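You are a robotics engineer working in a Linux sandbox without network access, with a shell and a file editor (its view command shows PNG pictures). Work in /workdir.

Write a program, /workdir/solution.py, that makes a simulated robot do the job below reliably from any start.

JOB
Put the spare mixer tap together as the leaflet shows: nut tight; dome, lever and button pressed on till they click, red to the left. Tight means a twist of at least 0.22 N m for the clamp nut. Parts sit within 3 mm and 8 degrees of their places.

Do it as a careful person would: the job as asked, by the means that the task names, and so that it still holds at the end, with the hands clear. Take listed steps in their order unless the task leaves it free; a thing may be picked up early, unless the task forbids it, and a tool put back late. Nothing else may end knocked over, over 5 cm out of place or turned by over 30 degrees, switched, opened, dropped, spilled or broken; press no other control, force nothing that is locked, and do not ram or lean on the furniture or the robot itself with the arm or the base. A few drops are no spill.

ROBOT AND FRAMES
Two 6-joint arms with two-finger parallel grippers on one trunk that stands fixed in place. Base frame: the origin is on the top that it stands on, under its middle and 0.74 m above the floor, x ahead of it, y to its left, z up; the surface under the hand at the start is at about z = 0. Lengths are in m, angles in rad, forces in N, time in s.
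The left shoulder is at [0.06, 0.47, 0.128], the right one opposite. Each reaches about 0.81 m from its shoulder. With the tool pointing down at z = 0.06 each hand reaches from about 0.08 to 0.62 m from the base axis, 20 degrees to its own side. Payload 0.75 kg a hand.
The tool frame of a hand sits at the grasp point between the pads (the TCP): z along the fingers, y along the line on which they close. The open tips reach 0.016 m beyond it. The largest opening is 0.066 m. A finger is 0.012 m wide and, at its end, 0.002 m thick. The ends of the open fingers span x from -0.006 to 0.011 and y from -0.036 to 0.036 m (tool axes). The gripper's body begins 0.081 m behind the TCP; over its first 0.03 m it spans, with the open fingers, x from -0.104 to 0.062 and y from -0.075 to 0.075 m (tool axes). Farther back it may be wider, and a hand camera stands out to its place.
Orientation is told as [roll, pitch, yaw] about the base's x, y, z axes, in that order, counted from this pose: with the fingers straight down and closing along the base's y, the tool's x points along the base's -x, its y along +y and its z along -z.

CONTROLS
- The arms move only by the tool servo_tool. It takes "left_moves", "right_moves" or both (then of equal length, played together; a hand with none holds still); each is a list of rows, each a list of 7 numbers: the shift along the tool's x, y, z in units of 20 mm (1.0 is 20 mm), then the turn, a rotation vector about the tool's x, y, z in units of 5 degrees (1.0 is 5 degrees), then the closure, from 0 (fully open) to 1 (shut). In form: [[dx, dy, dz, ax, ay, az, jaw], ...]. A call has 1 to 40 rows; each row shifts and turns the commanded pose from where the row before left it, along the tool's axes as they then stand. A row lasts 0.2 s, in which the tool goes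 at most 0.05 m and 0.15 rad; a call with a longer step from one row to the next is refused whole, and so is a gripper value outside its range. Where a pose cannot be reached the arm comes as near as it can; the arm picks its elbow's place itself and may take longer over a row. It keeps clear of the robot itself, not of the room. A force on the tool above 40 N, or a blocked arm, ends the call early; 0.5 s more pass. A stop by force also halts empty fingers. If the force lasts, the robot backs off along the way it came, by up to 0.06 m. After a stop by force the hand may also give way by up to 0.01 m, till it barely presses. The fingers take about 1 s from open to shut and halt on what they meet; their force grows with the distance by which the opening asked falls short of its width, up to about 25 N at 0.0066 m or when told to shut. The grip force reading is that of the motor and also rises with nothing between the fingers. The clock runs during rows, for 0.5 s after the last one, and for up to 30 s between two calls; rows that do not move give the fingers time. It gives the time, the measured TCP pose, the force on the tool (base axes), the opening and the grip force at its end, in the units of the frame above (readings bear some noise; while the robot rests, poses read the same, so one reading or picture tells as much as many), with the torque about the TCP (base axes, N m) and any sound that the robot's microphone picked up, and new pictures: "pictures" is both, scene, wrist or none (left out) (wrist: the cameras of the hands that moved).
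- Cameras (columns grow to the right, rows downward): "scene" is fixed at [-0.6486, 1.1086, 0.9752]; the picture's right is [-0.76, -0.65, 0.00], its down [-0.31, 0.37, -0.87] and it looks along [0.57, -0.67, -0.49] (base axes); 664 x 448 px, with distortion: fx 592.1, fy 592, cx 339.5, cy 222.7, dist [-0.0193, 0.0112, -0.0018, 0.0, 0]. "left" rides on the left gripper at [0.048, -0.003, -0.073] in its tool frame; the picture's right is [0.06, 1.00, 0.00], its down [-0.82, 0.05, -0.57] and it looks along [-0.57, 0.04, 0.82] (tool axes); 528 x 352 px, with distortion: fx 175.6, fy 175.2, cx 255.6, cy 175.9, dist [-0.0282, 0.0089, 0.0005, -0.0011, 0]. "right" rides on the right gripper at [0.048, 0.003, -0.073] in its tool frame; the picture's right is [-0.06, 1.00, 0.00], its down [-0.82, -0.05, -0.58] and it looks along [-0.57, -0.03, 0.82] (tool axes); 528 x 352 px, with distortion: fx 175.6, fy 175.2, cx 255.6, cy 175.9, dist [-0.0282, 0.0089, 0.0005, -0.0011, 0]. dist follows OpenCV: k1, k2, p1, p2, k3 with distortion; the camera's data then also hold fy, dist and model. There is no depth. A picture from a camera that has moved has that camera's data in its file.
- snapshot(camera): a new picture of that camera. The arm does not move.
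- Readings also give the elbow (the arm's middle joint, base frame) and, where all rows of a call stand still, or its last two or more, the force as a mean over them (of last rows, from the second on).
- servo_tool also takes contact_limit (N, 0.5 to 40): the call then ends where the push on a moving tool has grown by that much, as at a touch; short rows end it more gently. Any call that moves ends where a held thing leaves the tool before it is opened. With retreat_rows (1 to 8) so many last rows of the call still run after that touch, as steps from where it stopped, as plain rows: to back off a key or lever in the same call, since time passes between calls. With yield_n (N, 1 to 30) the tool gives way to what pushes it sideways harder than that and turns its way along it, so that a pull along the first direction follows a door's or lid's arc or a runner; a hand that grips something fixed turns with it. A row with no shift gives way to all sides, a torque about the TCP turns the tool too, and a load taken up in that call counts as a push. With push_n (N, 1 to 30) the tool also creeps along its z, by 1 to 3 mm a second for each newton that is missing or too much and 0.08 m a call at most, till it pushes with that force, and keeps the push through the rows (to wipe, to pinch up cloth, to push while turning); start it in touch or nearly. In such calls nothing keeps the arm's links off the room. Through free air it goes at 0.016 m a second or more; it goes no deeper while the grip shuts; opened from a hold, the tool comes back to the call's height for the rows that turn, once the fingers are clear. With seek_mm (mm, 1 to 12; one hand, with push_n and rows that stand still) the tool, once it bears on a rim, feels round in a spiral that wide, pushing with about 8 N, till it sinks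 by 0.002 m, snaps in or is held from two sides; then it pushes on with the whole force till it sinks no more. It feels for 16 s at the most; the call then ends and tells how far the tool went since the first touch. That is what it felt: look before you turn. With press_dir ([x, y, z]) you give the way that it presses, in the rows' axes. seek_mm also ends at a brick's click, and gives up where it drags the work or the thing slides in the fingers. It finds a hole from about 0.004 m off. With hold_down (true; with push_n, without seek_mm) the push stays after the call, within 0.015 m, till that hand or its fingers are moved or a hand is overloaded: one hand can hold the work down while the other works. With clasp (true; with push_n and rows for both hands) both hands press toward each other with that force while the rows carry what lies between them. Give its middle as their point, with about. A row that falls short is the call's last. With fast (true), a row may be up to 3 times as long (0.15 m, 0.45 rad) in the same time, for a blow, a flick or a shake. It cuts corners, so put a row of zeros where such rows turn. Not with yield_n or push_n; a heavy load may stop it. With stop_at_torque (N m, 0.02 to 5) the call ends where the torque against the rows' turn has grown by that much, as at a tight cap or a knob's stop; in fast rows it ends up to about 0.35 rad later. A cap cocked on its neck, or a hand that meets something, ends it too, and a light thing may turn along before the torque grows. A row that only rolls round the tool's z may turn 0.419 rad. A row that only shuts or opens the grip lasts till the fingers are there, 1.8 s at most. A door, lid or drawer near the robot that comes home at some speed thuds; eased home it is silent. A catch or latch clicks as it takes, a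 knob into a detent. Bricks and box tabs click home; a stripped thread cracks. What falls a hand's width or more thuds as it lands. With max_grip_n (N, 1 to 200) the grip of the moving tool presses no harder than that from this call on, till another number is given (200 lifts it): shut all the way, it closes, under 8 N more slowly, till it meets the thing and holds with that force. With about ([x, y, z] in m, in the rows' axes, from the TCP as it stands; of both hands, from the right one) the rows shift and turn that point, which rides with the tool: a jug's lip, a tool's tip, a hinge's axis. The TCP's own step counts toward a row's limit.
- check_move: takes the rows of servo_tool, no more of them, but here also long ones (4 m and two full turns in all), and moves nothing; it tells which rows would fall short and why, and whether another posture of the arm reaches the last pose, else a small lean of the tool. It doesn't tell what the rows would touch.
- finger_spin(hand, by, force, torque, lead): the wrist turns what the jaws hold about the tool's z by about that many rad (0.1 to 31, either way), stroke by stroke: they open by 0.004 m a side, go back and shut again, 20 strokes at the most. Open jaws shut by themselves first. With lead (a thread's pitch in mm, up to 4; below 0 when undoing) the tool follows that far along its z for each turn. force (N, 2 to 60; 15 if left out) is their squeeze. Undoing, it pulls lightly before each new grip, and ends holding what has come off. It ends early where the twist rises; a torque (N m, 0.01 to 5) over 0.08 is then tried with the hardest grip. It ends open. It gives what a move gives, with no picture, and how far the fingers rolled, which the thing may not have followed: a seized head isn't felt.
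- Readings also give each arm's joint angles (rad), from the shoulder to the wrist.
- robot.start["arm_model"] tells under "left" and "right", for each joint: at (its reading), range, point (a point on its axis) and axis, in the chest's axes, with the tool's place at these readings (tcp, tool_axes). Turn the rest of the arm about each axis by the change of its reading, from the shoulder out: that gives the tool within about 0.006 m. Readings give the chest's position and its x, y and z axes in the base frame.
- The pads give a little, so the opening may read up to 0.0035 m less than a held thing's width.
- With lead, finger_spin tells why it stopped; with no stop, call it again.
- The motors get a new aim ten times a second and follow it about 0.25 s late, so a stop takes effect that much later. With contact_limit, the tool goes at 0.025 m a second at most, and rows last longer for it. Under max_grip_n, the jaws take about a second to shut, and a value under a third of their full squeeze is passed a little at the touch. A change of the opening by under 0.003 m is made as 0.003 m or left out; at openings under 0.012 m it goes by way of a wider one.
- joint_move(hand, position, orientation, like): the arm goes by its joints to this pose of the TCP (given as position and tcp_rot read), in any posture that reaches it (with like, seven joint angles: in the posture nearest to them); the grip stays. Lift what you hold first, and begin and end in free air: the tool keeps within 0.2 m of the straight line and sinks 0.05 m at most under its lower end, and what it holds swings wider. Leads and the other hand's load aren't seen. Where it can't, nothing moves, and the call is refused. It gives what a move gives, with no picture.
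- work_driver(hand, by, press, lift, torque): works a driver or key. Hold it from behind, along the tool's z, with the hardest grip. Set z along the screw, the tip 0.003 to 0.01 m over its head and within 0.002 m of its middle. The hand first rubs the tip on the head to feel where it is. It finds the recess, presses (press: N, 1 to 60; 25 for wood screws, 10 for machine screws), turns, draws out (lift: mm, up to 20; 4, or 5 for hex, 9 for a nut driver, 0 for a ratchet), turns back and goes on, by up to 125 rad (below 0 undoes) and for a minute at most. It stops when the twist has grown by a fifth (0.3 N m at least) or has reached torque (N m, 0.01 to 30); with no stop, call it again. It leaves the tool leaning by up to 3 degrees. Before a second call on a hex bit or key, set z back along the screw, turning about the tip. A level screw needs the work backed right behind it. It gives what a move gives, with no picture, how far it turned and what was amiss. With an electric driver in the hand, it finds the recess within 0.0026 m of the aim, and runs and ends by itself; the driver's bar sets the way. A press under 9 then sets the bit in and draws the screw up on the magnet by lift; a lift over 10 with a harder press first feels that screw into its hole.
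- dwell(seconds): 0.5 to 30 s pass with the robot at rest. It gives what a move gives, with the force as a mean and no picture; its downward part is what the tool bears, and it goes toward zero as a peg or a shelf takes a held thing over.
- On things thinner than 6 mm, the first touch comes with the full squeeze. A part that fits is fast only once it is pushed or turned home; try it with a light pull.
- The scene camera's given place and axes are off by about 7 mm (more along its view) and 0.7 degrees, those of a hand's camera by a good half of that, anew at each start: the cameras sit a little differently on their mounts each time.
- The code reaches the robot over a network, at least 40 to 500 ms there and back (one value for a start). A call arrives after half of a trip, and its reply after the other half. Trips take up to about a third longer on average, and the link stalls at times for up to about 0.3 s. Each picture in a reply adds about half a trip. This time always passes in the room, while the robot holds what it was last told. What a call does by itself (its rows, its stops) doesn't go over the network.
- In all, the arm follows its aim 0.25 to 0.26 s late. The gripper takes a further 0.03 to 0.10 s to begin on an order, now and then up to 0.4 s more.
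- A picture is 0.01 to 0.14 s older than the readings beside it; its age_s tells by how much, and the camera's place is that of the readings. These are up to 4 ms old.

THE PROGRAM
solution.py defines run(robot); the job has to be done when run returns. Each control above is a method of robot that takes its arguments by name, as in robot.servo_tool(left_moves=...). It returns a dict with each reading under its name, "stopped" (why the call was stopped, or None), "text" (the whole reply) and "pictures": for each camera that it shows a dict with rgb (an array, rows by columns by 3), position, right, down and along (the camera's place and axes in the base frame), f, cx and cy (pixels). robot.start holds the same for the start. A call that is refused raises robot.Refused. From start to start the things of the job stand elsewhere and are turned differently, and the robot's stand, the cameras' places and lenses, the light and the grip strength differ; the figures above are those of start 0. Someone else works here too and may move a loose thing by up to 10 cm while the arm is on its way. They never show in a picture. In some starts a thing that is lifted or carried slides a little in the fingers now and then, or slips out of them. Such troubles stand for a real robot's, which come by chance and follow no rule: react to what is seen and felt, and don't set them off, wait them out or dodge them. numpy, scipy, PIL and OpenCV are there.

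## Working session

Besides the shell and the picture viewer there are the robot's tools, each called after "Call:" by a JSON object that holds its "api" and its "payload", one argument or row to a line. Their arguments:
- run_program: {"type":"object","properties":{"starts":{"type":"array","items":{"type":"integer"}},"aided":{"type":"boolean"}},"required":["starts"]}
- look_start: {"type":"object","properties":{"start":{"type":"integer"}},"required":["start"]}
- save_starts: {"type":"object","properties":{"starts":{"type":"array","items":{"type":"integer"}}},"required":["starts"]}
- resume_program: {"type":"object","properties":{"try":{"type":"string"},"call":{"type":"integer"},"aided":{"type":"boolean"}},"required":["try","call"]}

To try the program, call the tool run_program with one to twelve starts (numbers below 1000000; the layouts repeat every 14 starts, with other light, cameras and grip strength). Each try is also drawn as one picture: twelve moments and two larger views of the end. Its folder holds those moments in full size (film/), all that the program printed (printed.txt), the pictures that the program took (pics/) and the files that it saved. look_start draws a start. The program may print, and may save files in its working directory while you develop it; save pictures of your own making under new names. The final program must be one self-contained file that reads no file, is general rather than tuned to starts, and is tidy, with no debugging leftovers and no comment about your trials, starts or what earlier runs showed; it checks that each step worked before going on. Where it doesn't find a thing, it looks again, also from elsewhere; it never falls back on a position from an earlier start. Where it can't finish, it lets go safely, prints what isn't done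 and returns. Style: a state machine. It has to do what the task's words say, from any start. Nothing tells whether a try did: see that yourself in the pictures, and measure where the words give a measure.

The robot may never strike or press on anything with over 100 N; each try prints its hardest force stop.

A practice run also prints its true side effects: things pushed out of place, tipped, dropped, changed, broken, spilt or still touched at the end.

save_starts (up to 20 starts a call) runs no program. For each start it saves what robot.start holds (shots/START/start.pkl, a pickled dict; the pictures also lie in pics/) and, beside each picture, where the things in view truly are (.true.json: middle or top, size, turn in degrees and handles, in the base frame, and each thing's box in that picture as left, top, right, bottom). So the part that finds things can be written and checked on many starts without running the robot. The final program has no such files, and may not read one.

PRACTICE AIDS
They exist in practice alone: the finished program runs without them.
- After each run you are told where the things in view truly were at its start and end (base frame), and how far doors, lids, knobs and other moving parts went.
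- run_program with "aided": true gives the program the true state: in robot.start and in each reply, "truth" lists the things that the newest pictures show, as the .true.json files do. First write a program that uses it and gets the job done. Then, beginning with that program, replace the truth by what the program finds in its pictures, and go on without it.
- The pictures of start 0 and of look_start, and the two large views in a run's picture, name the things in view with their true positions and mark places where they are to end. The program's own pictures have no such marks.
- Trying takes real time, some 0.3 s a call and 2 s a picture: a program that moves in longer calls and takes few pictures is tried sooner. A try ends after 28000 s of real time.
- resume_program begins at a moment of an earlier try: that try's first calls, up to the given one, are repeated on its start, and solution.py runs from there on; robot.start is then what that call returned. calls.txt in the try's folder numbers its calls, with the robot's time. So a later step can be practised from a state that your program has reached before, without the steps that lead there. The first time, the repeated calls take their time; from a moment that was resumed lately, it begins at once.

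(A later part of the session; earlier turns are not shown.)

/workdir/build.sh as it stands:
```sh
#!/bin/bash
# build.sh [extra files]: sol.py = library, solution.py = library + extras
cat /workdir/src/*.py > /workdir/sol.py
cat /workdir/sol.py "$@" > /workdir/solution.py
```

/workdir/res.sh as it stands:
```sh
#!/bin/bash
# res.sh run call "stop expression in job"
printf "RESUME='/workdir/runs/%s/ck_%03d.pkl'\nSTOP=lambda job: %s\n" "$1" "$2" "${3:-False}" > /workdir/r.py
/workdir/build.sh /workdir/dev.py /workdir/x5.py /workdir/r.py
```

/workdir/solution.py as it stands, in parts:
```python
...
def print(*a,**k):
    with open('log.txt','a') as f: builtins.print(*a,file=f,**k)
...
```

```bash
cd /workdir && grep -n "== \|fallen\|swivel spout," runs/090_start25/log.txt | sed -n 18,70p | cut -c1-200; ./res.sh 090_start25 297 "job.part.name=='upper bearing ring'"; tail -3 solution.py
```

```text
159:173 t=295 == lower bearing ring PICK
172:190 t=322 == lower bearing ring CARRY
174:192 t=328 == lower bearing ring SET
190:208 t=351 == lower bearing ring FASTEN
210:232 t=399 == lower bearing ring CHECK
212:235 t=403 == swivel spout FIND
215:238 t=411 == swivel spout PICK
225:253 t=436 == swivel spout CARRY
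227:swivel spout, carry: stopped in row 40 (left hand): the held thing left the tool; the commanded pose is now the measured one
228:254 t=445 == swivel spout RECOVER
232:259 t=453 == swivel spout FIND
235:261 t=458 fallen 1 [(0.49, 431, 25, 43, 17), (0.38, 434, 29, 38, 170), (0.34, 459, 25, 85, 53), (0.21, 448, -73, 54, 91), (0.2, 458, -59, 50, 88)]
239:270 t=500 fallen 3 [(0.21, 430, 25, 45, 18), (0.11, 430, 24, 38, 169), (0.09, 432, 22, 41, 172), (0.05, 438, 31, 52, 95), (0.02, 442, 28, 51, 95)]
242:273 t=528 fallen 1 [(0.48, 432, 34, 44, 165), (0.3, 517, 5, 74, 43), (0.24, 431, 28, 55, 3), (0.22, 441, 19, 57, 2), (0.22, 524, 15, 24, 113)]
246:283 t=576 fallen 3 [(0.22, 430, 25, 45, 18), (0.19, 434, 31, 47, 18), (0.12, 428, 22, 40, 169), (0.02, 436, 31, 40, 84), (0.02, 439, 29, 51, 90)]
249:285 t=599 fallen 1 [(0.14, 377, -42, 55, 0), (0.12, 165, -110, 24, 176), (0.11, 169, -90, 27, 177), (0.11, 395, -79, 92, 41), (0.08, 398, -46, 55, 85)]
252:288 t=637 fallen 1 [(0.49, 422, -17, 90, 42), (0.4, 424, -59, 86, 43), (0.22, 403, 33, 59, 4), (0.19, 199, 74, 27, 90), (0.15, 185, 92, 32, 161)]
256:297 t=680 fallen 3 [(0.34, 431, 20, 51, 14), (0.18, 437, 28, 40, 165), (0.06, 495, -16, 32, 95), (0.02, 460, -34, 99, 49), (0.01, 489, -18, 42, 97)]
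258:297 t=680 == swivel spout PICK
266:swivel spout, pick: the fingers do not hold it
267:308 t=716 == swivel spout RECOVER
269:310 t=719 == swivel spout FIND
272:313 t=729 fallen 1 [(0.23, 479, -55, 42, 178), (0.21, 472, -51, 47, 10), (0.21, 459, -88, 43, 177), (0.2, 477, -60, 56, 1), (0.18, 448, -71, 54, 92)]
276:323 t=777 fallen 3 [(0.14, 508, -56, 70, 51), (0.09, 490, -14, 33, 3), (0.09, 507, -40, 52, 168), (0.08, 490, -12, 33, 4), (0.06, 488, -19, 42, 96)]
279:325 t=799 fallen 1 [(0.45, 440, 78, 41, 161), (0.29, 427, 5, 92, 45), (0.22, 518, 13, 38, 84), (0.22, 431, 28, 55, 3), (0.21, 435, 26, 44, 175)]
283:335 t=846 fallen 3 [(0.35, 434, 28, 47, 18), (0.17, 434, 26, 40, 168), (0.15, 433, 23, 40, 170), (0.06, 441, 29, 48, 94), (0.05, 447, 18, 97, 52)]
285:335 t=846 == swivel spout PICK
293:swivel spout, pick: the fingers do not hold it
294:347 t=885 == swivel spout RECOVER
296:349 t=889 == swivel spout FIND
299:352 t=899 fallen 1 [(0.38, 466, 22, 77, 52), (0.21, 473, -68, 58, 2), (0.21, 464, -82, 45, 176), (0.2, 469, -75, 43, 177), (0.18, 451, -70, 61, 91)]
303:361 t=941 fallen 3 [(0.1, 433, 28, 47, 19), (0.06, 433, 19, 40, 174), (0.06, 435, 29, 48, 19), (0.02, 440, 31, 52, 97), (0.01, 440, 23, 45, 89)]
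306:364 t=968 fallen 1 [(0.37, 473, 5, 76, 77), (0.3, 432, 0, 93, 45), (0.25, 519, 14, 36, 83), (0.24, 432, 27, 56, 2), (0.23, 432, 27, 45, 175)]
310:374 t=1017 fallen 3 [(0.13, 432, 24, 44, 17), (0.05, 434, 19, 39, 177), (0.01, 441, 30, 54, 10), (-0.01, 463, 52, 107, 57), (-0.01, 431, 19, 50, 93)]
313:376 t=1040 fallen 1 [(0.29, 401, 22, 109, 43), (0.14, 165, -113, 21, 177), (0.14, 381, -59, 57, 1), (0.13, 378, -43, 55, 0), (0.08, 400, -49, 56, 83)]
317:385 t=1081 fallen 3 [(0.28, 432, 25, 46, 18), (0.25, 430, 23, 45, 18), (0.13, 434, 26, 39, 169), (0.04, 450, -5, 68, 49), (-0.05, 434, 6, 93, 49)]
319:385 t=1081 == swivel spout PICK
320:swivel spout, pick: no hand can take it to the tap
321:385 t=1081 == swivel spout RECOVER
323:387 t=1102 == swivel spout FIND
326:389 t=1107 fallen 1 [(0.48, 432, 23, 45, 16), (0.28, 449, 21, 102, 56), (0.25, 455, 18, 89, 54), (0.21, 466, -81, 45, 176), (0.2, 471, -73, 59, 3)]
330:398 t=1149 fallen 3 [(0.19, 431, 24, 45, 18), (0.13, 433, 24, 39, 169), (0.09, 438, 20, 46, 174), (0.05, 439, 30, 51, 97), (0.02, 443, 28, 48, 94)]
333:401 t=1177 fallen 1 [(0.39, 435, 32, 42, 167), (0.27, 525, -205, 25, 124), (0.23, 493, 33, 66, 46), (0.23, 431, 28, 57, 2), (0.21, 434, 26, 44, 176)]
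337:411 t=1225 fallen 3 [(0.19, 435, 30, 47, 17), (0.13, 429, 24, 45, 20), (0.11, 435, 19, 45, 166), (0.03, 440, 30, 52, 93), (0.02, 438, 31, 40, 85)]
340:413 t=1247 fallen 1 [(0.13, 379, -43, 54, 0), (0.12, 165, -110, 24, 176), (0.11, 375, -51, 56, 1), (0.11, 371, -48, 61, 0), (0.1, 394, -82, 91, 40)]
343:415 t=1281 fallen 1 [(0.31, 452, 137, 31, 162), (0.28, 466, 143, 32, 166), (0.26, 453, 141, 28, 3), (0.2, 486, 156, 70, 54), (0.14, 506, 116, 37, 99)]
347:424 t=1323 fallen 3 [(-0.01, 491, 160, 30, 164), (-0.01, 504, 110, 68, 53), (-0.03, 489, 157, 27, 170), (-0.06, 508, 142, 65, 45), (-0.08, 462, 134, 27, 1)]
350:427 t=1351 fallen 1 [(0.44, 422, -57, 86, 43), (0.23, 404, 34, 57, 3), (0.2, 198, 85, 30, 90), (0.18, 387, 15, 55, 2), (0.15, 190, 82, 25, 166)]
354:436 t=1393 fallen 3 [(0.1, 466, -12, 44, 87), (0.04, 461, -52, 97, 48), (0.01, 463, -34, 80, 169), (0.01, 477, -3, 46, 173), (-0.01, 479, -34, 74, 49)]
357:439 t=1419 fallen 1 [(0.15, 342, -64, 70, 12), (0.15, 342, -69, 65, 8), (0.14, 341, -74, 50, 172), (0.09, 303, 208, 69, 45), (0.07, 303, 190, 27, 92)]
360:441 t=1454 fallen 1 [(0.41, 560, 166, 71, 52), (0.29, 383, 163, 31, 16), (0.23, 541, 115, 25, 106), (0.22, 374, 205, 23, 171), (0.22, 375, 212, 24, 172)]
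364:450 t=1496 fallen 3 [(-0.01, 504, 188, 22, 10), (-0.02, 504, 188, 25, 174), (-0.03, 521, 178, 22, 87), (-0.04, 625, 172, 17, 91), (-0.06, 500, 173, 23, 170)]
367:452 t=1519 fallen 1 [(0.3, 393, 145, 34, 28), (0.28, 402, 135, 46, 109), (0.24, 403, 139, 47, 145), (0.23, 402, 139, 45, 145), (0.11, 131, 255, 28, 85)]
    finally: robot.save()
RESUME='/workdir/runs/090_start25/ck_297.pkl'
STOP=lambda job: job.part.name=='upper bearing ring'
```

```bash
cd /workdir && ./res.sh 090_start25 335 "job.part.name=='upper bearing ring' or job.troubles>5"; cat brief.sh
```

```text
#!/bin/bash
# brief.sh run : states, troubles, searches, grips and the last look of each state
awk '/ == /{ if(last) print last; last=""; print; next } / look /{last=$0; next} / step /{next} /button_turn/{next} { if(last) print last; last=""; print }' runs/$1/log.txt | sed 's/ | body err.*//; s/ t=[0-9]* */ /; s/green:/g/; s/yellow:/y/; s/  */ /g; s/; the commanded.*//; s/ | *$//' | cut -c1-${2:-140}
```

Call:
{"api": "resume_program", "payload": {
  "try": "090_start25",
  "call": 335,
  "aided": true
}}

```text
start 25: the program ran to its end; ended at 1072 s after 129 calls; force stops 0; side effects: none; picture: runs/091_start25/film.png
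truly, at the start (base frame, m): tap body middle [0.397, -0.018, 0.054], turned 70.0 degrees; base seal middle [0.262, 0.172, 0.014], turned -82.0 degrees; chrome plinth middle [0.251, -0.212, 0.009], turned -94.0 degrees; bearing ring middle [0.349, 0.184, 0.015], turned -82.0 degrees; swivel spout middle [0.369, 0.276, 0.033], turned -82.0 degrees; bearing ring middle [0.436, 0.196, 0.015], turned -82.0 degrees; tap cartridge middle [0.419, -0.311, 0.036], turned -94.0 degrees; clamp nut middle [0.338, -0.218, 0.012], turned -94.0 degrees; chrome dome middle [0.426, -0.223, 0.015], turned -94.0 degrees; tap lever middle [0.285, -0.303, 0.018], turned -94.0 degrees; index button middle [0.214, 0.25, 0.01], turned -9.0 degrees; yellow tray middle [0.336, -0.262, 0.006], turned -94.0 degrees; green tray middle [0.343, 0.228, 0.013], turned -82.0 degrees; tap leaflet middle [0.616, -0.016, 0.133], turned -90.0 degrees; yellow tea towel middle [0.288, -0.587, 0.028], its own corners [[0.285, -0.63, 0.001], [0.256, -0.708, 0.001], [0.338, -0.592, 0.001], [0.334, -0.453, 0.001]], 19% lying open
truly, at the end (base frame, m): tap body middle [0.396, -0.019, 0.054], turned 70.0 degrees; base seal middle [0.395, -0.019, 0.034], turned -84.0 degrees; chrome plinth middle [0.396, -0.018, 0.041], turned -98.0 degrees; bearing ring middle [0.396, -0.019, 0.049], turned -83.0 degrees; swivel spout middle [0.455, -0.04, 0.079], turned 70.0 degrees; bearing ring middle [0.436, 0.196, 0.015], turned -82.0 degrees; tap cartridge middle [0.419, -0.311, 0.036], turned -94.0 degrees; clamp nut middle [0.338, -0.218, 0.012], turned -94.0 degrees; chrome dome middle [0.426, -0.223, 0.015], turned -94.0 degrees; tap lever middle [0.285, -0.303, 0.018], turned -94.0 degrees; index button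 middle [0.214, 0.25, 0.01], turned -9.0 degrees; tap leaflet middle [0.622, -0.016, 0.133], turned -89.0 degrees; green tray middle [0.343, 0.228, 0.013], turned -82.0 degrees; yellow tray middle [0.336, -0.262, 0.006], turned -94.0 degrees
```

```bash
cd /workdir && ./brief.sh 091_start25 150 | head -60; ./brief.sh 090_start26 130 | grep -n -i -A14 "unhook\|ON TAP" | head -70
```

```text
335 == swivel spout PICK
335 == swivel spout LIFT_FALLEN
351 look l y0.41 body:0.72 spout:0.44 | centre err [ 5.4 -0. 0.2] tilt 18 true 19
352 grip (0, 200) -> 16.6
355 look l y0.65 body:0.51 spout:0.42 | centre err [7.1 1. 0.2] tilt 18 true 20
355 == swivel spout HAND_OVER
370 look r g0.71 spout:0.17 | centre err [ 8.6 -0. 14.7] tilt 11 true 21
371 grip (0, 200) -> 28.2
372 grip (66.0,) -> 66.0
swivel spout, hand_over: the fingers do not hold it
374 == swivel spout RECOVER
374 == swivel spout HAND_OVER
391 look r g0.88 spout:0.7 | centre err [ 5.1 1.4 -0.9] tilt 18 true 18
392 grip (0, 200) -> 52.6
393 grip (66.0,) -> 64.0
397 look r y0.97 body:0.81 spout:0.42 | centre err [5.1 3.3 0.8] tilt 35 true 46
swivel spout, hand_over: the swivel spout is not seen where it should be
397 == swivel spout RECOVER
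397 == swivel spout CARRY
399 look r g0.72 body:0.74 spout:0.39 ON [ 1.1 -2.6 130.8] y-0.2 t0.7 | spout err [ 5.7 -0.2 12.4] y3 true z119 tilt12
swivel spout, carry: the swivel spout is not seen where it should be
399 == swivel spout RECOVER
399 == swivel spout CARRY
401 look r g0.74 body:0.68 spout:0.63 ON [ -5.4 0.1 130.6] y-4.4 t13.4 | spout err [ 2. -5.4 13.2] y-2 true z118 tilt12
401 == swivel spout SET
407 look r g0.61 body:0.73 spout:0.62 ON [ -0.5 -0.2 116.2] y0.1 t0.2 | spout err [ 5.2 -1.7 0.8] y7 true z116 tilt0
421 grip (66.5,) -> 66.0
424 spout_turn None
424 look r g0.92 y0.92 body:0.71 spout:0.72 ON [ 0. 0.3 51.6] y-7.0 t1.3 | spout err [ 4.9 -3.1 5.2] y-0 true z47 tilt2
424 == swivel spout FASTEN
426 spout_turn 0.0
426 look r g0.96 body:0.68 spout:0.7 ON [ 0.5 0.3 50.8] y-6.9 t1.2 | spout err [ 5. -2.8 4.4] y-0 true z47 tilt2
428 spout_turn 0.0
428 look r g1.0 body:0.7 spout:0.63 ON [ 0.6 0.3 50.8] y-7.0 t1.2 | spout err [ 5. -2.7 4.4] y-0 true z47 tilt2
430 spout_turn None
430 look r y0.95 body:0.64 spout:0.6 ON [ 0.4 0.4 51. ] y-6.9 t1.3 | spout err [ 4.9 -2.5 4.6] y-0 true z47 tilt2
433 grip (0,) -> 52.5
435 grip (66.0,) -> 66.0
439 spout_turn None
439 look r g0.92 y0.91 body:0.67 spout:0.79 ON [ 0.1 0.2 51.3] y-6.7 t1.6 | spout err [ 4.4 -3.3 4.9] y-5 true z47 tilt2
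441 spout_turn 0.0
441 look r g0.94 body:0.71 spout:0.65 ON [ 0.3 0.2 51.4] y-1.7 t1.5 | spout err [ 4.4 -3. 5. ] y-0 true z47 tilt2
443 spout_turn 0.0
443 look r g1.0 body:0.68 spout:0.61 ON [ 0.4 0.3 51.5] y-1.8 t1.6 | spout err [ 4.4 -2.9 5.1] y-0 true z47 tilt2
445 spout_turn None
445 look r body:0.7 spout:0.62 ON [ 0.4 0.3 51.7] y-1.8 t1.7 | spout err [ 4.3 -2.9 5.3] y-0 true z47 tilt2
451 grip (0,) -> 52.400000000000006
453 grip (66.0,) -> 66.0
457 spout_turn None
457 look r g0.92 y0.91 body:0.71 spout:0.72 ON [-0.1 0.1 51.6] y-5.2 t1.6 | spout err [ 5.1 -3.4 6.2] y-6 true z46 tilt2
459 spout_turn 0.6
459 look r g0.92 body:0.71 spout:0.69 ON [-0. 0. 54.2] y0.5 t1.5 | spout err [ 5.1 -3.4 8.8] y0 true z46 tilt2
459 == swivel spout CHECK
462 spout_turn None
462 look r g0.92 y0.96 body:0.71 spout:0.73 ON [-0. 0.1 51.8] y-5.4 t1.6 | spout err [ 5.2 -3.6 6.4] y-6 true z46 tilt2
464 spout_turn 0.6
464 look r g0.92 body:0.7 spout:0.64 ON [-0. 0.1 53.4] y0.5 t1.3 | spout err [ 5.1 -3.5 7.9] y0 true z46 tilt2
464 == END waiting 6
24:44 ON TAP? True (array([ 0.28, 0.6 , 102.86]), 35)
25-44 == base seal FASTEN
26-64 look r g0.74 y0.96 body:0.78 |
27:64 ON TAP? True (array([ 0.97, 0.33, 100.88]), 22)
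28-68 look r g0.74 y0.79 body:0.82 seal:0.82 ON [ -0.1 0.6 101.9] y-72.8 t21.6 | seal err [-1.2 -4.1 12.1] y82 true z90 tilt21
29-74 grip (46,) -> 45.400000000000006
30-90 == base seal CHECK
31-93 look r g0.74 y1.0 body:0.83 seal:1.0 ON [-0.1 -0.3 32.7] y-72.8 t0.0 | seal err [-1.4 -4.4 0.8] y79 true z32 tilt0
32-93 == chrome plinth FIND
33-95 look r y1.0 body:0.88 |
34-95 search [(0.8, 330, -2, 0), (0.55, 714, -246, 0), (0.52, 318, -524, 0)]
35-97 look r y0.96 body:0.81 |
36-97 search [(1.1, 254, -205, 0), (0.74, 329, -1, 0), (0.73, 378, 136, 0)]
37-97 == chrome plinth PICK
38-109 look r y1.0 body:0.84 plinth:0.9 | plinth err [-2.1 -1.9 0.2] y96 true z4 tilt0
39-110 grip (0, 200) -> 54.300000000000004
40-113 look r y0.9 body:0.84 plinth:0.94 | plinth err [-1.8 -1.8 0.4] y95 true z49 tilt0
41-113 == chrome plinth CARRY
--
66:188 ON TAP? True (array([ -0.23, -11.81, 97.02]), 66)
67-188 == lower bearing ring FASTEN
68-205 look l g1.0 y0.9 body:0.78 |
69:205 ON TAP? False 
70-lower bearing ring, fasten: it is not seen on the tap
71-205 == lower bearing ring RECOVER
72-206 grip (79.9,) -> 65.9
73-207 == lower bearing ring FIND
74-209 look l g0.84 y1.0 body:0.71 |
75-209 search [(1.31, 339, 189, 0), (1.3, 384, 19, 0), (0.99, 394, 13, 0)]
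76-209 == lower bearing ring PICK
77-219 look l g0.74 ring:0.86 | ring err [-0.7 -2.6 -0.3] y90 true z12 tilt0
78-220 grip (0, 15) -> 50.5
79-223 look l g0.81 body:0.81 ring:0.86 | ring err [-0.6 -2. -0.6] y90 true z58 tilt0
80-223 == lower bearing ring CARRY
81-225 look l g1.0 y0.93 body:0.69 ring:0.9 ON [ -0.4 -2.6 138.5] y-132.4 t0.2 | ring err [-0.5 -2.7 0.7] y90 true z138 tilt1
82-225 == lower bearing ring SET
83-231 look l g1.0 y0.95 body:0.68 ring:0.94 ON [ 0.5 0.1 114.3] y-131.5 t0.3 | ring err [-0.8 -2.2 0.6] y90 true z114 tilt1
```

```bash
cd /workdir && ./build.sh && awk 'length>120' solution.py; python -c "import solution; print('ok')"; grep -n -i "truth\|open(\|pickle\|debug\|start [0-9]" solution.py; wc -l solution.py; python -m pyflakes solution.py 2>&1 | head; rm -rf bak/src_092; cp -r src bak/src_092; cp solution.py bak/solution_092.py; sed -n 1,30p solution.py
```

```text
ok
2306 solution.py
python3.13: No module named pyflakes
"""Puts the spare mixer tap together.

The hand cameras follow the outlines of the parts.  One Kalman filter holds where the parts are and how far
each arm truly is from its readings, and all moves are planned in these true places.  A state machine takes
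part after part through: find, pick, carry, set, fasten, check.  After a trouble it looks for the part again;
one that has fallen over is lifted as it lies and passed to the other hand, which takes it the right way up.

Lengths are in mm and angles in rad; poses are 4 x 4 matrices.  In a part's own frame z is up, the origin
is the middle of its foot, and the front of the tap lies toward -y.
"""
from dataclasses import dataclass, field, replace
from enum import Enum, auto
from functools import cached_property

import cv2
import numpy as np
from scipy.spatial.transform import Rotation


# ---------------------------------------------------------------- geometry

UP = np.array([0.0, 0.0, 1.0])
FINGERS_DOWN = np.diag([-1.0, 1.0, -1.0])
TIPS = np.array([4.0, 0.0, 17.0])       # the point between the fingertips, in the tool's frame
PADS = np.array([3.0, 0.0, 16.5])       # and that between the ends of the pads


def rotation(vector):
    return cv2.Rodrigues(np.array(vector, float))[0]
```

Call:
{"api": "run_program", "payload": {
  "starts": [85,86,87,88,89,90,91,92,93,94,95,96],
  "aided": false
}}

```text
start 85: the program ran to its end; ended at 1157 s after 556 calls; force stops 2, the hardest at 44 N; side effects: none; picture: runs/092_start85/film.png
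truly, at the start (base frame, m): tap body middle [0.29, -0.002, 0.054], turned 135.0 degrees; base seal middle [0.249, 0.197, 0.014], turned -91.0 degrees; chrome plinth middle [0.252, -0.218, 0.009], turned -89.0 degrees; bearing ring middle [0.337, 0.196, 0.015], turned -91.0 degrees; swivel spout middle [0.371, 0.283, 0.033], turned -91.0 degrees; bearing ring middle [0.425, 0.194, 0.015], turned -91.0 degrees; tap cartridge middle [0.428, -0.303, 0.036], turned -89.0 degrees; clamp nut middle [0.34, -0.216, 0.012], turned -89.0 degrees; chrome dome middle [0.428, -0.214, 0.015], turned -89.0 degrees; tap lever middle [0.294, -0.305, 0.018], turned -89.0 degrees; index button middle [0.26, 0.381, 0.006], turned 152.0 degrees; green tray middle [0.337, 0.24, 0.013], turned -91.0 degrees; yellow tray middle [0.341, -0.26, 0.006], turned -89.0 degrees; tap leaflet middle [0.604, -0.001, 0.133], turned -90.0 degrees
truly, at the end (base frame, m): tap body middle [0.29, -0.003, 0.054], turned 135.0 degrees; base seal middle [0.29, -0.003, 0.034], turned -91.0 degrees; chrome plinth middle [0.29, -0.003, 0.041], turned -70.0 degrees; bearing ring middle [0.29, -0.003, 0.049], turned -111.0 degrees; swivel spout middle [0.335, 0.042, 0.079], turned 134.0 degrees; bearing ring middle [0.29, -0.002, 0.095], turned -126.0 degrees; chrome dome middle [0.29, -0.003, 0.111], turned -56.0 degrees; tap lever middle [0.314, 0.02, 0.137], turned 133.0 degrees; index button middle [0.29, -0.002, 0.151], turned 133.0 degrees; yellow tray middle [0.341, -0.26, 0.006], turned -89.0 degrees; green tray middle [0.337, 0.24, 0.013], turned -91.0 degrees; yellow tea towel middle [0.288, -0.587, 0.028], its own corners [[0.285, -0.63, 0.001], [0.256, -0.708, 0.001], [0.338, -0.592, 0.001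], [0.334, -0.452, 0.001]], 19% lying open

start 86: the program ran to its end; ended at 1213 s after 665 calls; force stops 1, the hardest at 40 N; side effects: none; picture: runs/092_start86/film.png
truly, at the start (base frame, m): tap body middle [0.36, -0.014, 0.054], turned 50.0 degrees; base seal middle [0.252, 0.191, 0.014], turned -90.0 degrees; chrome plinth middle [0.243, -0.206, 0.009], turned -91.0 degrees; bearing ring middle [0.34, 0.191, 0.015], turned -90.0 degrees; swivel spout middle [0.372, 0.279, 0.033], turned -90.0 degrees; bearing ring middle [0.428, 0.191, 0.015], turned -90.0 degrees; tap cartridge middle [0.416, -0.296, 0.036], turned -91.0 degrees; clamp nut middle [0.331, -0.207, 0.012], turned -91.0 degrees; chrome dome middle [0.419, -0.208, 0.015], turned -91.0 degrees; tap lever middle [0.282, -0.294, 0.018], turned -91.0 degrees; index button middle [0.23, 0.359, 0.006], turned -160.0 degrees; yellow tray middle [0.33, -0.251, 0.006], turned -91.0 degrees; green tray middle [0.34, 0.235, 0.013], turned -90.0 degrees; tap leaflet middle [0.615, -0.015, 0.133], turned -90.0 degrees; yellow tea towel middle [0.288, -0.587, 0.028], its own corners [[0.285, -0.63, 0.001], [0.256, -0.708, 0.001], [0.338, -0.592, 0.001], [0.334, -0.452, 0.001]], 19% lying open
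truly, at the end (base frame, m): tap body middle [0.359, -0.014, 0.054], turned 50.0 degrees; base seal middle [0.359, -0.014, 0.034], turned -109.0 degrees; chrome plinth middle [0.359, -0.014, 0.041], turned -94.0 degrees; bearing ring middle [0.359, -0.013, 0.095], turned -90.0 degrees; swivel spout middle [0.407, -0.055, 0.079], turned 49.0 degrees; bearing ring middle [0.359, -0.014, 0.049], turned -94.0 degrees; clamp nut middle [0.359, -0.014, 0.105], turned 144.0 degrees; chrome dome middle [0.359, -0.014, 0.111], turned -63.0 degrees; tap lever middle [0.385, -0.034, 0.137], turned 50.0 degrees; index button middle [0.36, -0.013, 0.151], turned 49.0 degrees; yellow tray middle [0.33, -0.251, 0.006], turned -91.0 degrees; green tray middle [0.34, 0.235, 0.013], turned -90.0 degrees; yellow tea towel middle [0.288, -0.587, 0.028], its own corners [[0.285, -0.63, 0.001], [0.256, -0.708, 0.001], [0.338, -0.592, 0.001], [0.334, -0.452, 0.001]], 19% lying open
swivel spout, carry: stopped in row 5 (left hand): the held thing left the tool; the commanded pose is now the measured one

start 87: the program ran to its end; ended at 1090 s after 585 calls; force stops 2, the hardest at 40 N; side effects: none; picture: runs/092_start87/film.png
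truly, at the start (base frame, m): tap body middle [0.282, 0.0, 0.054], turned -130.0 degrees; base seal middle [0.252, 0.191, 0.014], turned -90.0 degrees; chrome plinth middle [0.252, -0.221, 0.009], turned -90.0 degrees; bearing ring middle [0.34, 0.191, 0.015], turned -90.0 degrees; swivel spout middle [0.372, 0.279, 0.033], turned -90.0 degrees; bearing ring middle [0.428, 0.191, 0.015], turned -90.0 degrees; tap cartridge middle [0.427, -0.309, 0.036], turned -90.0 degrees; clamp nut middle [0.34, -0.221, 0.012], turned -90.0 degrees; chrome dome middle [0.428, -0.221, 0.015], turned -90.0 degrees; tap lever middle [0.292, -0.309, 0.018], turned -90.0 degrees; index button middle [0.271, 0.378, 0.006], turned 40.0 degrees; green tray middle [0.34, 0.235, 0.013], turned -90.0 degrees; yellow tray middle [0.34, -0.265, 0.006], turned -90.0 degrees; tap leaflet middle [0.606, -0.002, 0.133], turned -87.0 degrees
truly, at the end (base frame, m): tap body middle [0.283, 0.0, 0.054], turned -130.0 degrees; base seal middle [0.283, -0.001, 0.034], turned -92.0 degrees; chrome plinth middle [0.283, -0.001, 0.041], turned -85.0 degrees; bearing ring middle [0.283, 0.0, 0.049], turned -112.0 degrees; swivel spout middle [0.235, 0.04, 0.079], turned -130.0 degrees; bearing ring middle [0.283, 0.0, 0.094], turned -124.0 degrees; clamp nut middle [0.283, 0.0, 0.105], turned -97.0 degrees; chrome dome middle [0.283, 0.0, 0.111], turned -55.0 degrees; tap lever middle [0.258, 0.021, 0.137], turned -129.0 degrees; index button middle [0.283, 0.0, 0.151], turned -130.0 degrees; yellow tray middle [0.34, -0.265, 0.006], turned -90.0 degrees; green tray middle [0.339, 0.235, 0.013], turned -90.0 degrees; yellow tea towel middle [0.288, -0.587, 0.028], its own corners [[0.285, -0.63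, 0.001], [0.256, -0.708, 0.001], [0.338, -0.592, 0.001], [0.334, -0.452, 0.001]], 19% lying open

start 88: the program ran to its end; ended at 1409 s after 684 calls; force stops 2, the hardest at 42 N; side effects: none; picture: runs/092_start88/film.png
truly, at the start (base frame, m): tap body middle [0.314, -0.042, 0.054], turned -24.0 degrees; base seal middle [0.209, 0.193, 0.014], turned -89.0 degrees; chrome plinth middle [0.202, -0.221, 0.009], turned -90.0 degrees; bearing ring middle [0.297, 0.195, 0.015], turned -89.0 degrees; swivel spout middle [0.328, 0.283, 0.033], turned -89.0 degrees; bearing ring middle [0.385, 0.196, 0.015], turned -89.0 degrees; tap cartridge middle [0.377, -0.309, 0.036], turned -90.0 degrees; clamp nut middle [0.29, -0.221, 0.012], turned -90.0 degrees; chrome dome middle [0.378, -0.221, 0.015], turned -90.0 degrees; tap lever middle [0.242, -0.309, 0.018], turned -90.0 degrees; index button middle [0.166, 0.35, 0.006], turned -124.0 degrees; green tray middle [0.296, 0.239, 0.013], turned -89.0 degrees; yellow tray middle [0.29, -0.265, 0.006], turned -90.0 degrees; tap leaflet middle [0.565, 0.019, 0.133], turned -90.0 degrees
truly, at the end (base frame, m): tap body middle [0.315, -0.041, 0.054], turned -23.0 degrees; base seal middle [0.315, -0.042, 0.034], turned -114.0 degrees; chrome plinth middle [0.315, -0.041, 0.041], turned -90.0 degrees; bearing ring middle [0.315, -0.041, 0.095], turned -100.0 degrees; swivel spout middle [0.292, -0.1, 0.079], turned -21.0 degrees; bearing ring middle [0.315, -0.041, 0.049], turned -93.0 degrees; chrome dome middle [0.315, -0.041, 0.111], turned -77.0 degrees; tap lever middle [0.302, -0.071, 0.137], turned -22.0 degrees; index button middle [0.315, -0.041, 0.151], turned -22.0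 degrees; yellow tray middle [0.29, -0.265, 0.006], turned -90.0 degrees; green tray middle [0.296, 0.239, 0.013], turned -89.0 degrees; yellow tea towel middle [0.238, -0.587, 0.028], its own corners [[0.235, -0.63, 0.001], [0.206, -0.708, 0.001], [0.288, -0.592, 0.001], [0.284, -0.452, 0.001]], 19% lying open; tap leaflet middle [0.565, 0.019, 0.133], turned -90.0 degrees
cartridge, pick: stopped in row 7 (right hand): the held thing left the tool; the commanded pose is now the measured one

start 89: the program ran to its end; ended at 2523 s after 1077 calls; force stops 3, the hardest at 41 N; side effects: none; picture: runs/092_start89/film.png
truly, at the start (base frame, m): tap body middle [0.294, -0.041, 0.054], turned 3.0 degrees; base seal middle [0.256, 0.189, 0.014], turned -88.0 degrees; chrome plinth middle [0.253, -0.223, 0.009], turned -87.0 degrees; bearing ring middle [0.344, 0.192, 0.015], turned -88.0 degrees; swivel spout middle [0.374, 0.281, 0.033], turned -88.0 degrees; bearing ring middle [0.432, 0.195, 0.015], turned -88.0 degrees; tap cartridge middle [0.432, -0.301, 0.036], turned -87.0 degrees; clamp nut middle [0.341, -0.218, 0.012], turned -87.0 degrees; chrome dome middle [0.429, -0.213, 0.015], turned -87.0 degrees; tap lever middle [0.298, -0.309, 0.018], turned -87.0 degrees; index button middle [0.217, 0.272, 0.01], turned 145.0 degrees; yellow tray middle [0.343, -0.262, 0.006], turned -87.0 degrees; green tray middle [0.343, 0.236, 0.013], turned -88.0 degrees; tap leaflet middle [0.603, -0.001, 0.133], turned -90.0 degrees
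truly, at the end (base frame, m): tap body middle [0.294, -0.041, 0.054], turned 3.0 degrees; base seal middle [0.294, -0.041, 0.034], turned -98.0 degrees; chrome plinth middle [0.295, -0.041, 0.041], turned -69.0 degrees; bearing ring middle [0.295, -0.041, 0.095], turned -110.0 degrees; swivel spout middle [0.297, -0.104, 0.079], turned 2.0 degrees; bearing ring middle [0.295, -0.041, 0.049], turned -118.0 degrees; clamp nut middle [0.294, -0.041, 0.105], turned -61.0 degrees; chrome dome middle [0.294, -0.041, 0.111], turned -53.0 degrees; tap lever middle [0.294, -0.073, 0.137], turned 1.0 degrees; index button middle [0.294, -0.041, 0.151], turned 4.0 degrees; yellow tray middle [0.35, -0.259, 0.006], turned -87.0 degrees; green tray middle [0.341, 0.221, 0.013], turned -91.0 degrees; yellow tea towel middle [0.288, -0.587, 0.028], its own corners [[0.285, -0.63, 0.001], [0.256, -0.708, 0.001], [0.338, -0.592, 0.001], [0.334, -0.453, 0.001]], 19% lying open
swivel spout, find: the swivel spout is nowhere to be seen
swivel spout, pick: stopped in row 8 (left hand): the held thing left the tool; the commanded pose is now the measured one
lever, carry: stopped in row 5 (right hand): the held thing left the tool; the commanded pose is now the measured one
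index button, pick: the hand has met something
index button, pick: the fingers do not hold it
index button, carry: the fingers do not hold it
index button, set: the index button is not seen where it should be
index button, carry: the index button is not seen where it should be

start 90: the program ran to its end; ended at 1253 s after 578 calls; force stops 1, the hardest at 44 N; side effects: none; picture: runs/092_start90/film.png
truly, at the start (base frame, m): tap body middle [0.284, -0.021, 0.054], turned 114.0 degrees; base seal middle [0.261, 0.187, 0.014], turned -88.0 degrees; chrome plinth middle [0.245, -0.236, 0.009], turned -88.0 degrees; bearing ring middle [0.349, 0.19, 0.015], turned -88.0 degrees; swivel spout middle [0.379, 0.279, 0.033], turned -88.0 degrees; bearing ring middle [0.437, 0.193, 0.015], turned -88.0 degrees; tap cartridge middle [0.423, -0.319, 0.036], turned -88.0 degrees; clamp nut middle [0.333, -0.234, 0.012], turned -88.0 degrees; chrome dome middle [0.421, -0.231, 0.015], turned -88.0 degrees; tap lever middle [0.288, -0.323, 0.018], turned -88.0 degrees; index button middle [0.276, 0.376, 0.006], turned -90.0 degrees; yellow tray middle [0.335, -0.278, 0.006], turned -88.0 degrees; green tray middle [0.348, 0.234, 0.013], turned -88.0 degrees; tap leaflet middle [0.61, -0.052, 0.133], turned -89.0 degrees
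truly, at the end (base frame, m): tap body middle [0.284, -0.021, 0.054], turned 114.0 degrees; base seal middle [0.284, -0.021, 0.034], turned -96.0 degrees; chrome plinth middle [0.284, -0.021, 0.041], turned -69.0 degrees; bearing ring middle [0.284, -0.021, 0.095], turned -112.0 degrees; swivel spout middle [0.341, 0.004, 0.079], turned 113.0 degrees; bearing ring middle [0.283, -0.021, 0.049], turned -125.0 degrees; chrome dome middle [0.284, -0.021, 0.111], turned -49.0 degrees; tap lever middle [0.313, -0.007, 0.137], turned 114.0 degrees; index button middle [0.283, -0.021, 0.151], turned 113.0 degrees; yellow tray middle [0.335, -0.278, 0.006], turned -88.0 degrees; green tray middle [0.347, 0.234, 0.013], turned -88.0 degrees; yellow tea towel middle [0.288, -0.587, 0.028], its own corners [[0.285, -0.63, 0.001], [0.256, -0.708, 0.001], [0.338, -0.592, 0.001], [0.334, -0.453, 0.001]], 19% lying open
chrome dome, carry: stopped in row 5 (right hand): the held thing left the tool; the commanded pose is now the measured one

start 91: the program ran to its end; ended at 1077 s after 607 calls; force stops 2, the hardest at 42 N; side effects: none; picture: runs/092_start91/film.png
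truly, at the start (base frame, m): tap body middle [0.318, -0.013, 0.054], turned -67.0 degrees; base seal middle [0.254, 0.185, 0.014], turned -94.0 degrees; chrome plinth middle [0.242, -0.21, 0.009], turned -90.0 degrees; bearing ring middle [0.342, 0.18, 0.015], turned -94.0 degrees; swivel spout middle [0.38, 0.266, 0.033], turned -94.0 degrees; bearing ring middle [0.43, 0.175, 0.015], turned -94.0 degrees; tap cartridge middle [0.417, -0.298, 0.036], turned -90.0 degrees; clamp nut middle [0.33, -0.21, 0.012], turned -90.0 degrees; chrome dome middle [0.418, -0.21, 0.015], turned -90.0 degrees; tap lever middle [0.283, -0.298, 0.018], turned -90.0 degrees; index button middle [0.24, 0.275, 0.01], turned -94.0 degrees; green tray middle [0.345, 0.224, 0.013], turned -94.0 degrees; yellow tray middle [0.331, -0.254, 0.006], turned -90.0 degrees; tap leaflet middle [0.61, 0.004, 0.133], turned -91.0 degrees
truly, at the end (base frame, m): tap body middle [0.319, -0.013, 0.054], turned -67.0 degrees; base seal middle [0.319, -0.013, 0.034], turned -92.0 degrees; chrome plinth middle [0.318, -0.013, 0.041], turned -90.0 degrees; bearing ring middle [0.319, -0.012, 0.049], turned -110.0 degrees; swivel spout middle [0.261, -0.037, 0.079], turned -67.0 degrees; bearing ring middle [0.319, -0.013, 0.095], turned -111.0 degrees; clamp nut middle [0.319, -0.013, 0.105], turned -107.0 degrees; chrome dome middle [0.319, -0.013, 0.111], turned -60.0 degrees; tap lever middle [0.289, -0.026, 0.137], turned -66.0 degrees; index button middle [0.319, -0.012, 0.151], turned -70.0 degrees; yellow tray middle [0.331, -0.254, 0.006], turned -90.0 degrees; green tray middle [0.344, 0.224, 0.013], turned -94.0 degrees; yellow tea towel middle [0.288, -0.587, 0.028], its own corners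 [[0.285, -0.63, 0.001], [0.256, -0.708, 0.001], [0.338, -0.592, 0.001], [0.334, -0.452, 0.001]], 19% lying open

start 92: the program ran to its end; ended at 1345 s after 639 calls; force stops 1, the hardest at 40 N; side effects: none; picture: runs/092_start92/film.png
truly, at the start (base frame, m): tap body middle [0.328, -0.013, 0.054], turned 28.0 degrees; base seal middle [0.26, 0.174, 0.014], turned -89.0 degrees; chrome plinth middle [0.24, -0.239, 0.009], turned -83.0 degrees; bearing ring middle [0.348, 0.176, 0.015], turned -89.0 degrees; swivel spout middle [0.378, 0.265, 0.033], turned -89.0 degrees; bearing ring middle [0.436, 0.178, 0.015], turned -89.0 degrees; tap cartridge middle [0.424, -0.304, 0.036], turned -83.0 degrees; clamp nut middle [0.327, -0.227, 0.012], turned -83.0 degrees; chrome dome middle [0.415, -0.216, 0.015], turned -83.0 degrees; tap lever middle [0.291, -0.321, 0.018], turned -83.0 degrees; index button middle [0.238, 0.262, 0.01], turned -89.0 degrees; green tray middle [0.347, 0.22, 0.013], turned -89.0 degrees; tap leaflet middle [0.606, -0.04, 0.133], turned -91.0 degrees; yellow tray middle [0.333, -0.271, 0.006], turned -83.0 degrees
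truly, at the end (base frame, m): tap body middle [0.328, -0.013, 0.054], turned 28.0 degrees; base seal middle [0.328, -0.012, 0.034], turned -129.0 degrees; chrome plinth middle [0.328, -0.013, 0.041], turned -66.0 degrees; bearing ring middle [0.328, -0.013, 0.049], turned -97.0 degrees; swivel spout middle [0.358, -0.068, 0.079], turned 28.0 degrees; bearing ring middle [0.328, -0.013, 0.095], turned -105.0 degrees; chrome dome middle [0.328, -0.013, 0.111], turned -51.0 degrees; tap lever middle [0.343, -0.041, 0.137], turned 28.0 degrees; index button middle [0.328, -0.012, 0.151], turned 29.0 degrees; yellow tray middle [0.333, -0.271, 0.006], turned -83.0 degrees; green tray middle [0.347, 0.22, 0.013], turned -89.0 degrees; yellow tea towel middle [0.288, -0.587, 0.028], its own corners [[0.285, -0.63, 0.001], [0.256, -0.708, 0.001], [0.338, -0.592, 0.001], [0.334, -0.452, 0.001]], 19% lying open
chrome plinth, pick: the chrome plinth is not seen where it should be

start 93: the program ran to its end; ended at 1290 s after 618 calls; force stops 2, the hardest at 40 N; side effects: none; picture: runs/092_start93/film.png
truly, at the start (base frame, m): tap body middle [0.345, -0.017, 0.054], turned -28.0 degrees; base seal middle [0.232, 0.184, 0.014], turned -94.0 degrees; chrome plinth middle [0.24, -0.233, 0.009], turned -85.0 degrees; bearing ring middle [0.32, 0.178, 0.015], turned -94.0 degrees; swivel spout middle [0.359, 0.264, 0.033], turned -94.0 degrees; bearing ring middle [0.408, 0.172, 0.015], turned -94.0 degrees; tap cartridge middle [0.421, -0.306, 0.036], turned -85.0 degrees; clamp nut middle [0.328, -0.226, 0.012], turned -85.0 degrees; chrome dome middle [0.415, -0.219, 0.015], turned -85.0 degrees; tap lever middle [0.287, -0.318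, 0.018], turned -85.0 degrees; index button middle [0.259, 0.38, 0.006], turned 65.0 degrees; green tray middle [0.323, 0.222, 0.013], turned -94.0 degrees; yellow tray middle [0.331, -0.27, 0.006], turned -85.0 degrees; tap leaflet middle [0.607, -0.028, 0.133], turned -92.0 degrees
truly, at the end (base frame, m): tap body middle [0.345, -0.017, 0.054], turned -28.0 degrees; base seal middle [0.345, -0.018, 0.034], turned -88.0 degrees; chrome plinth middle [0.345, -0.018, 0.041], turned -92.0 degrees; bearing ring middle [0.345, -0.017, 0.094], turned -112.0 degrees; swivel spout middle [0.315, -0.073, 0.079], turned -28.0 degrees; bearing ring middle [0.345, -0.017, 0.049], turned -106.0 degrees; chrome dome middle [0.345, -0.017, 0.111], turned -56.0 degrees; tap lever middle [0.33, -0.046, 0.137], turned -27.0 degrees; index button middle [0.345, -0.017, 0.151], turned -29.0 degrees; yellow tray middle [0.331, -0.27, 0.006], turned -85.0 degrees; green tray middle [0.323, 0.222, 0.013], turned -94.0 degrees; yellow tea towel middle [0.288, -0.587, 0.028], its own corners [[0.285, -0.63, 0.001], [0.256, -0.708, 0.001], [0.338, -0.592, 0.001], [0.334, -0.453, 0.001]], 19% lying open

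start 94: the program ran to its end; ended at 1143 s after 636 calls; force stops 2, the hardest at 40 N; side effects: none; picture: runs/092_start94/film.png
truly, at the start (base frame, m): tap body middle [0.331, -0.007, 0.054], turned 109.0 degrees; base seal middle [0.252, 0.191, 0.014], turned -90.0 degrees; chrome plinth middle [0.249, -0.229, 0.009], turned -84.0 degrees; bearing ring middle [0.34, 0.191, 0.015], turned -90.0 degrees; swivel spout middle [0.372, 0.279, 0.033], turned -90.0 degrees; bearing ring middle [0.428, 0.191, 0.015], turned -90.0 degrees; tap cartridge middle [0.432, -0.299, 0.036], turned -84.0 degrees; clamp nut middle [0.337, -0.22, 0.012], turned -84.0 degrees; chrome dome middle [0.424, -0.212, 0.015], turned -84.0 degrees; tap lever middle [0.298, -0.313, 0.018], turned -84.0 degrees; index button middle [0.217, 0.363, 0.006], turned -86.0 degrees; green tray middle [0.34, 0.235, 0.013], turned -90.0 degrees; yellow tray middle [0.341, -0.264, 0.006], turned -84.0 degrees; tap leaflet middle [0.615, -0.015, 0.133], turned -90.0 degrees
truly, at the end (base frame, m): tap body middle [0.331, -0.008, 0.054], turned 109.0 degrees; base seal middle [0.331, -0.009, 0.034], turned -92.0 degrees; chrome plinth middle [0.331, -0.008, 0.041], turned -45.0 degrees; bearing ring middle [0.331, -0.008, 0.049], turned -105.0 degrees; swivel spout middle [0.391, 0.012, 0.079], turned 109.0 degrees; bearing ring middle [0.331, -0.008, 0.095], turned -119.0 degrees; chrome dome middle [0.331, -0.008, 0.111], turned -54.0 degrees; tap lever middle [0.362, 0.003, 0.137], turned 109.0 degrees; index button middle [0.331, -0.008, 0.151], turned 110.0 degrees; yellow tray middle [0.341, -0.264, 0.006], turned -84.0 degrees; green tray middle [0.339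, 0.235, 0.013], turned -90.0 degrees; yellow tea towel middle [0.288, -0.587, 0.028], its own corners [[0.285, -0.63, 0.001], [0.256, -0.708, 0.001], [0.338, -0.592, 0.001], [0.334, -0.453, 0.001]], 19% lying open
chrome plinth, pick: stopped in row 6 (right hand): the held thing left the tool; the commanded pose is now the measured one

start 95: the program ran to its end; ended at 1258 s after 697 calls; force stops 1, the hardest at 40 N; side effects: none; picture: runs/092_start95/film.png
truly, at the start (base frame, m): tap body middle [0.397, -0.018, 0.054], turned 70.0 degrees; base seal middle [0.262, 0.172, 0.014], turned -82.0 degrees; chrome plinth middle [0.251, -0.212, 0.009], turned -94.0 degrees; bearing ring middle [0.349, 0.184, 0.015], turned -82.0 degrees; swivel spout middle [0.369, 0.276, 0.033], turned -82.0 degrees; bearing ring middle [0.436, 0.196, 0.015], turned -82.0 degrees; tap cartridge middle [0.419, -0.311, 0.036], turned -94.0 degrees; clamp nut middle [0.339, -0.218, 0.012], turned -94.0 degrees; chrome dome middle [0.426, -0.223, 0.015], turned -94.0 degrees; tap lever middle [0.285, -0.302, 0.018], turned -94.0 degrees; index button middle [0.214, 0.25, 0.01], turned -9.0 degrees; yellow tray middle [0.336, -0.261, 0.006], turned -94.0 degrees; green tray middle [0.343, 0.228, 0.013], turned -82.0 degrees; tap leaflet middle [0.616, -0.016, 0.133], turned -89.0 degrees; yellow tea towel middle [0.288, -0.587, 0.028], its own corners [[0.285, -0.63, 0.001], [0.256, -0.708, 0.001], [0.338, -0.592, 0.001], [0.334, -0.452, 0.001]], 19% lying open
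truly, at the end (base frame, m): tap body middle [0.39, -0.02, 0.054], turned 74.0 degrees; base seal middle [0.39, -0.019, 0.034], turned -83.0 degrees; chrome plinth middle [0.39, -0.02, 0.041], turned -96.0 degrees; bearing ring middle [0.39, -0.02, 0.049], turned -86.0 degrees; swivel spout middle [0.45, -0.039, 0.079], turned 72.0 degrees; bearing ring middle [0.39, -0.02, 0.095], turned -104.0 degrees; clamp nut middle [0.39, -0.02, 0.105], turned -129.0 degrees; chrome dome middle [0.39, -0.02, 0.111], turned -69.0 degrees; tap lever middle [0.421, -0.029, 0.137], turned 73.0 degrees; index button middle [0.39, -0.019, 0.151], turned 72.0 degrees; yellow tray middle [0.336, -0.261, 0.006], turned -94.0 degrees; green tray middle [0.343, 0.228, 0.013], turned -82.0 degrees; yellow tea towel middle [0.288, -0.587, 0.028], its own corners [[0.285, -0.63, 0.001], [0.256, -0.708, 0.001], [0.338, -0.592, 0.001], [0.334, -0.452, 0.001]], 19% lying open
lever, set: the lever is not seen where it should be

start 96: the program ran to its end; ended at 1094 s after 600 calls; force stops 2, the hardest at 40 N; side effects: none; picture: runs/092_start96/film.png
truly, at the start (base frame, m): tap body middle [0.331, 0.005, 0.054], turned 74.0 degrees; base seal middle [0.252, 0.191, 0.014], turned -90.0 degrees; chrome plinth middle [0.257, -0.203, 0.009], turned -96.0 degrees; bearing ring middle [0.34, 0.191, 0.015], turned -90.0 degrees; swivel spout middle [0.372, 0.279, 0.033], turned -90.0 degrees; bearing ring middle [0.428, 0.191, 0.015], turned -90.0 degrees; tap cartridge middle [0.422, -0.307, 0.036], turned -96.0 degrees; clamp nut middle [0.344, -0.211, 0.012], turned -96.0 degrees; chrome dome middle [0.432, -0.22, 0.015], turned -96.0 degrees; tap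 lever middle [0.289, -0.294, 0.018], turned -96.0 degrees; index button middle [0.25, 0.309, 0.01], turned 174.0 degrees; green tray middle [0.34, 0.235, 0.013], turned -90.0 degrees; yellow tray middle [0.34, -0.255, 0.006], turned -96.0 degrees; tap leaflet middle [0.615, -0.015, 0.133], turned -90.0 degrees
truly, at the end (base frame, m): tap body middle [0.329, 0.004, 0.054], turned 75.0 degrees; base seal middle [0.329, 0.005, 0.034], turned -90.0 degrees; chrome plinth middle [0.329, 0.004, 0.041], turned -91.0 degrees; bearing ring middle [0.329, 0.005, 0.094], turned -104.0 degrees; swivel spout middle [0.389, -0.013, 0.079], turned 74.0 degrees; chrome dome middle [0.329, 0.004, 0.111], turned -66.0 degrees; tap lever middle [0.36, -0.005, 0.137], turned 74.0 degrees; index button middle [0.329, 0.005, 0.151], turned 74.0 degrees; yellow tray middle [0.34, -0.255, 0.006], turned -96.0 degrees; green tray middle [0.339, 0.235, 0.013], turned -90.0 degrees; yellow tea towel middle [0.288, -0.587, 0.028], its own corners [[0.285, -0.63, 0.001], [0.256, -0.708, 0.001], [0.338, -0.592, 0.001], [0.334, -0.453, 0.001]], 19% lying open
lower bearing ring, set: the fingers do not hold it
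index button, pick: the index button is not seen where it should be
```

```bash
cd /workdir && cmp solution.py bak/solution_092.py && echo same && ls runs/092_start85 runs/092_start85/film && head -5 runs/092_start85/calls.txt | cut -c1-260 && for s in $(seq 85 96); do echo "== $s: snaps $(grep -c -i 'snap\|click' runs/092_start$s/calls.txt) torque stops $(grep -c -i 'torque' runs/092_start$s/calls.txt) not done: $(grep -c 'Not done' runs/092_start$s/printed.txt)"; done; grep -i "torque" runs/092_start85/calls.txt | cut -c1-260 | tail -4; sed -n 1,132p src/e_move.py | grep -n -i -B2 -A6 "click\|torque" | head -90
```

```text
same
runs/092_start85:
calls.txt
film
film.png
pics
printed.txt
solution.py

runs/092_start85/film:
00_0s.png
01_46s.png
02_85s.png
03_137s.png
04_194s.png
05_273s.png
06_378s.png
07_526s.png
08_684s.png
09_853s.png
10_997s.png
11_1157s.png
1 8.1 s servo_tool
2 11.1 s servo_tool
3 12.2 s servo_tool
4 15.8 s servo_tool
5 16.7 s servo_tool
== 85: snaps 0 torque stops 0 not done: 0
== 86: snaps 0 torque stops 0 not done: 0
== 87: snaps 0 torque stops 0 not done: 0
== 88: snaps 0 torque stops 0 not done: 0
== 89: snaps 0 torque stops 0 not done: 0
== 90: snaps 0 torque stops 0 not done: 0
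== 91: snaps 0 torque stops 0 not done: 0
== 92: snaps 0 torque stops 0 not done: 0
== 93: snaps 0 torque stops 0 not done: 0
== 94: snaps 0 torque stops 0 not done: 0
== 95: snaps 0 torque stops 0 not done: 0
== 96: snaps 0 torque stops 0 not done: 0
12-        self.slack = self.joints        # the command under which the joints rest without strain
13-        self.gap = WIDEST               # the opening that is asked of the fingers
14:        self.clicks = 0
15-
16-    def rows(self, frames):
17-        """The rows that lead the commanded pose from frame to frame, as an argument of a call."""
18-        steps = [difference(end, start).reshape(2, 3) @ start[:3, :3] for start, end in zip(frames, frames[1:])]
19-        rows = [np.r_[shift / 20, np.degrees(turn) / 5, 1 - self.gap / WIDEST].tolist() for shift, turn in steps]
20-        return {self.side + "_moves": rows}
--
33-            self.read(reply)
34-            self.command = frames[first:first + 41][-1]
35:            self.clicks += "snap" in str(reply.get("heard"))
36-            resting = self.joints + self.friction(self.joints)[0]
37-            if "now the measured" in reply["text"]:
38-                self.command, self.slack = self.reading, resting
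39-            elif "out of reach" in reply["text"]:
40-                if np.linalg.norm(difference(self.command, self.chain.forward(resting)[0])[:3]) > 6:
41-                    self.command, self.slack = self.chain.forward(resting)[0], resting
--
79-
80-    def move(self, *goals, pace=30.0, onward=False, **options):
81:        """Takes the tool through true poses to within a few mm.  Returns whether a force or a torque stopped it.
82-
83-        An onward move keeps the strain that the last one left, and may meet something."""
84-        path = [self.joints]
85-        for goal in goals:
86-            joints = None if goal is None else self.posture(goal)
87-            if joints is None:
--
117-
118-    def sink(self, goal_at, height, end, lead, stride=4.0):
119:        """Goes down through goal_at(height) to the end, to a click, or till it presses with that lead.
120-
121-        Returns the height reached."""
122:        clicks, step = self.clicks, stride
123-        for _ in range(30):
124-            wanted = max(end, height - step)
125-            stopped = self.move(goal_at(wanted), pace=0.75 * stride, onward=True)
126-            height = wanted + self.pose()[2, 3] - goal_at(wanted)[2, 3]
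127:            if stopped or self.clicks > clicks or self.lead() > lead or height < end + 1:
128-                break
129-            step = stride if height > wanted + 2 else 12
130-        return height
131-
132-
```

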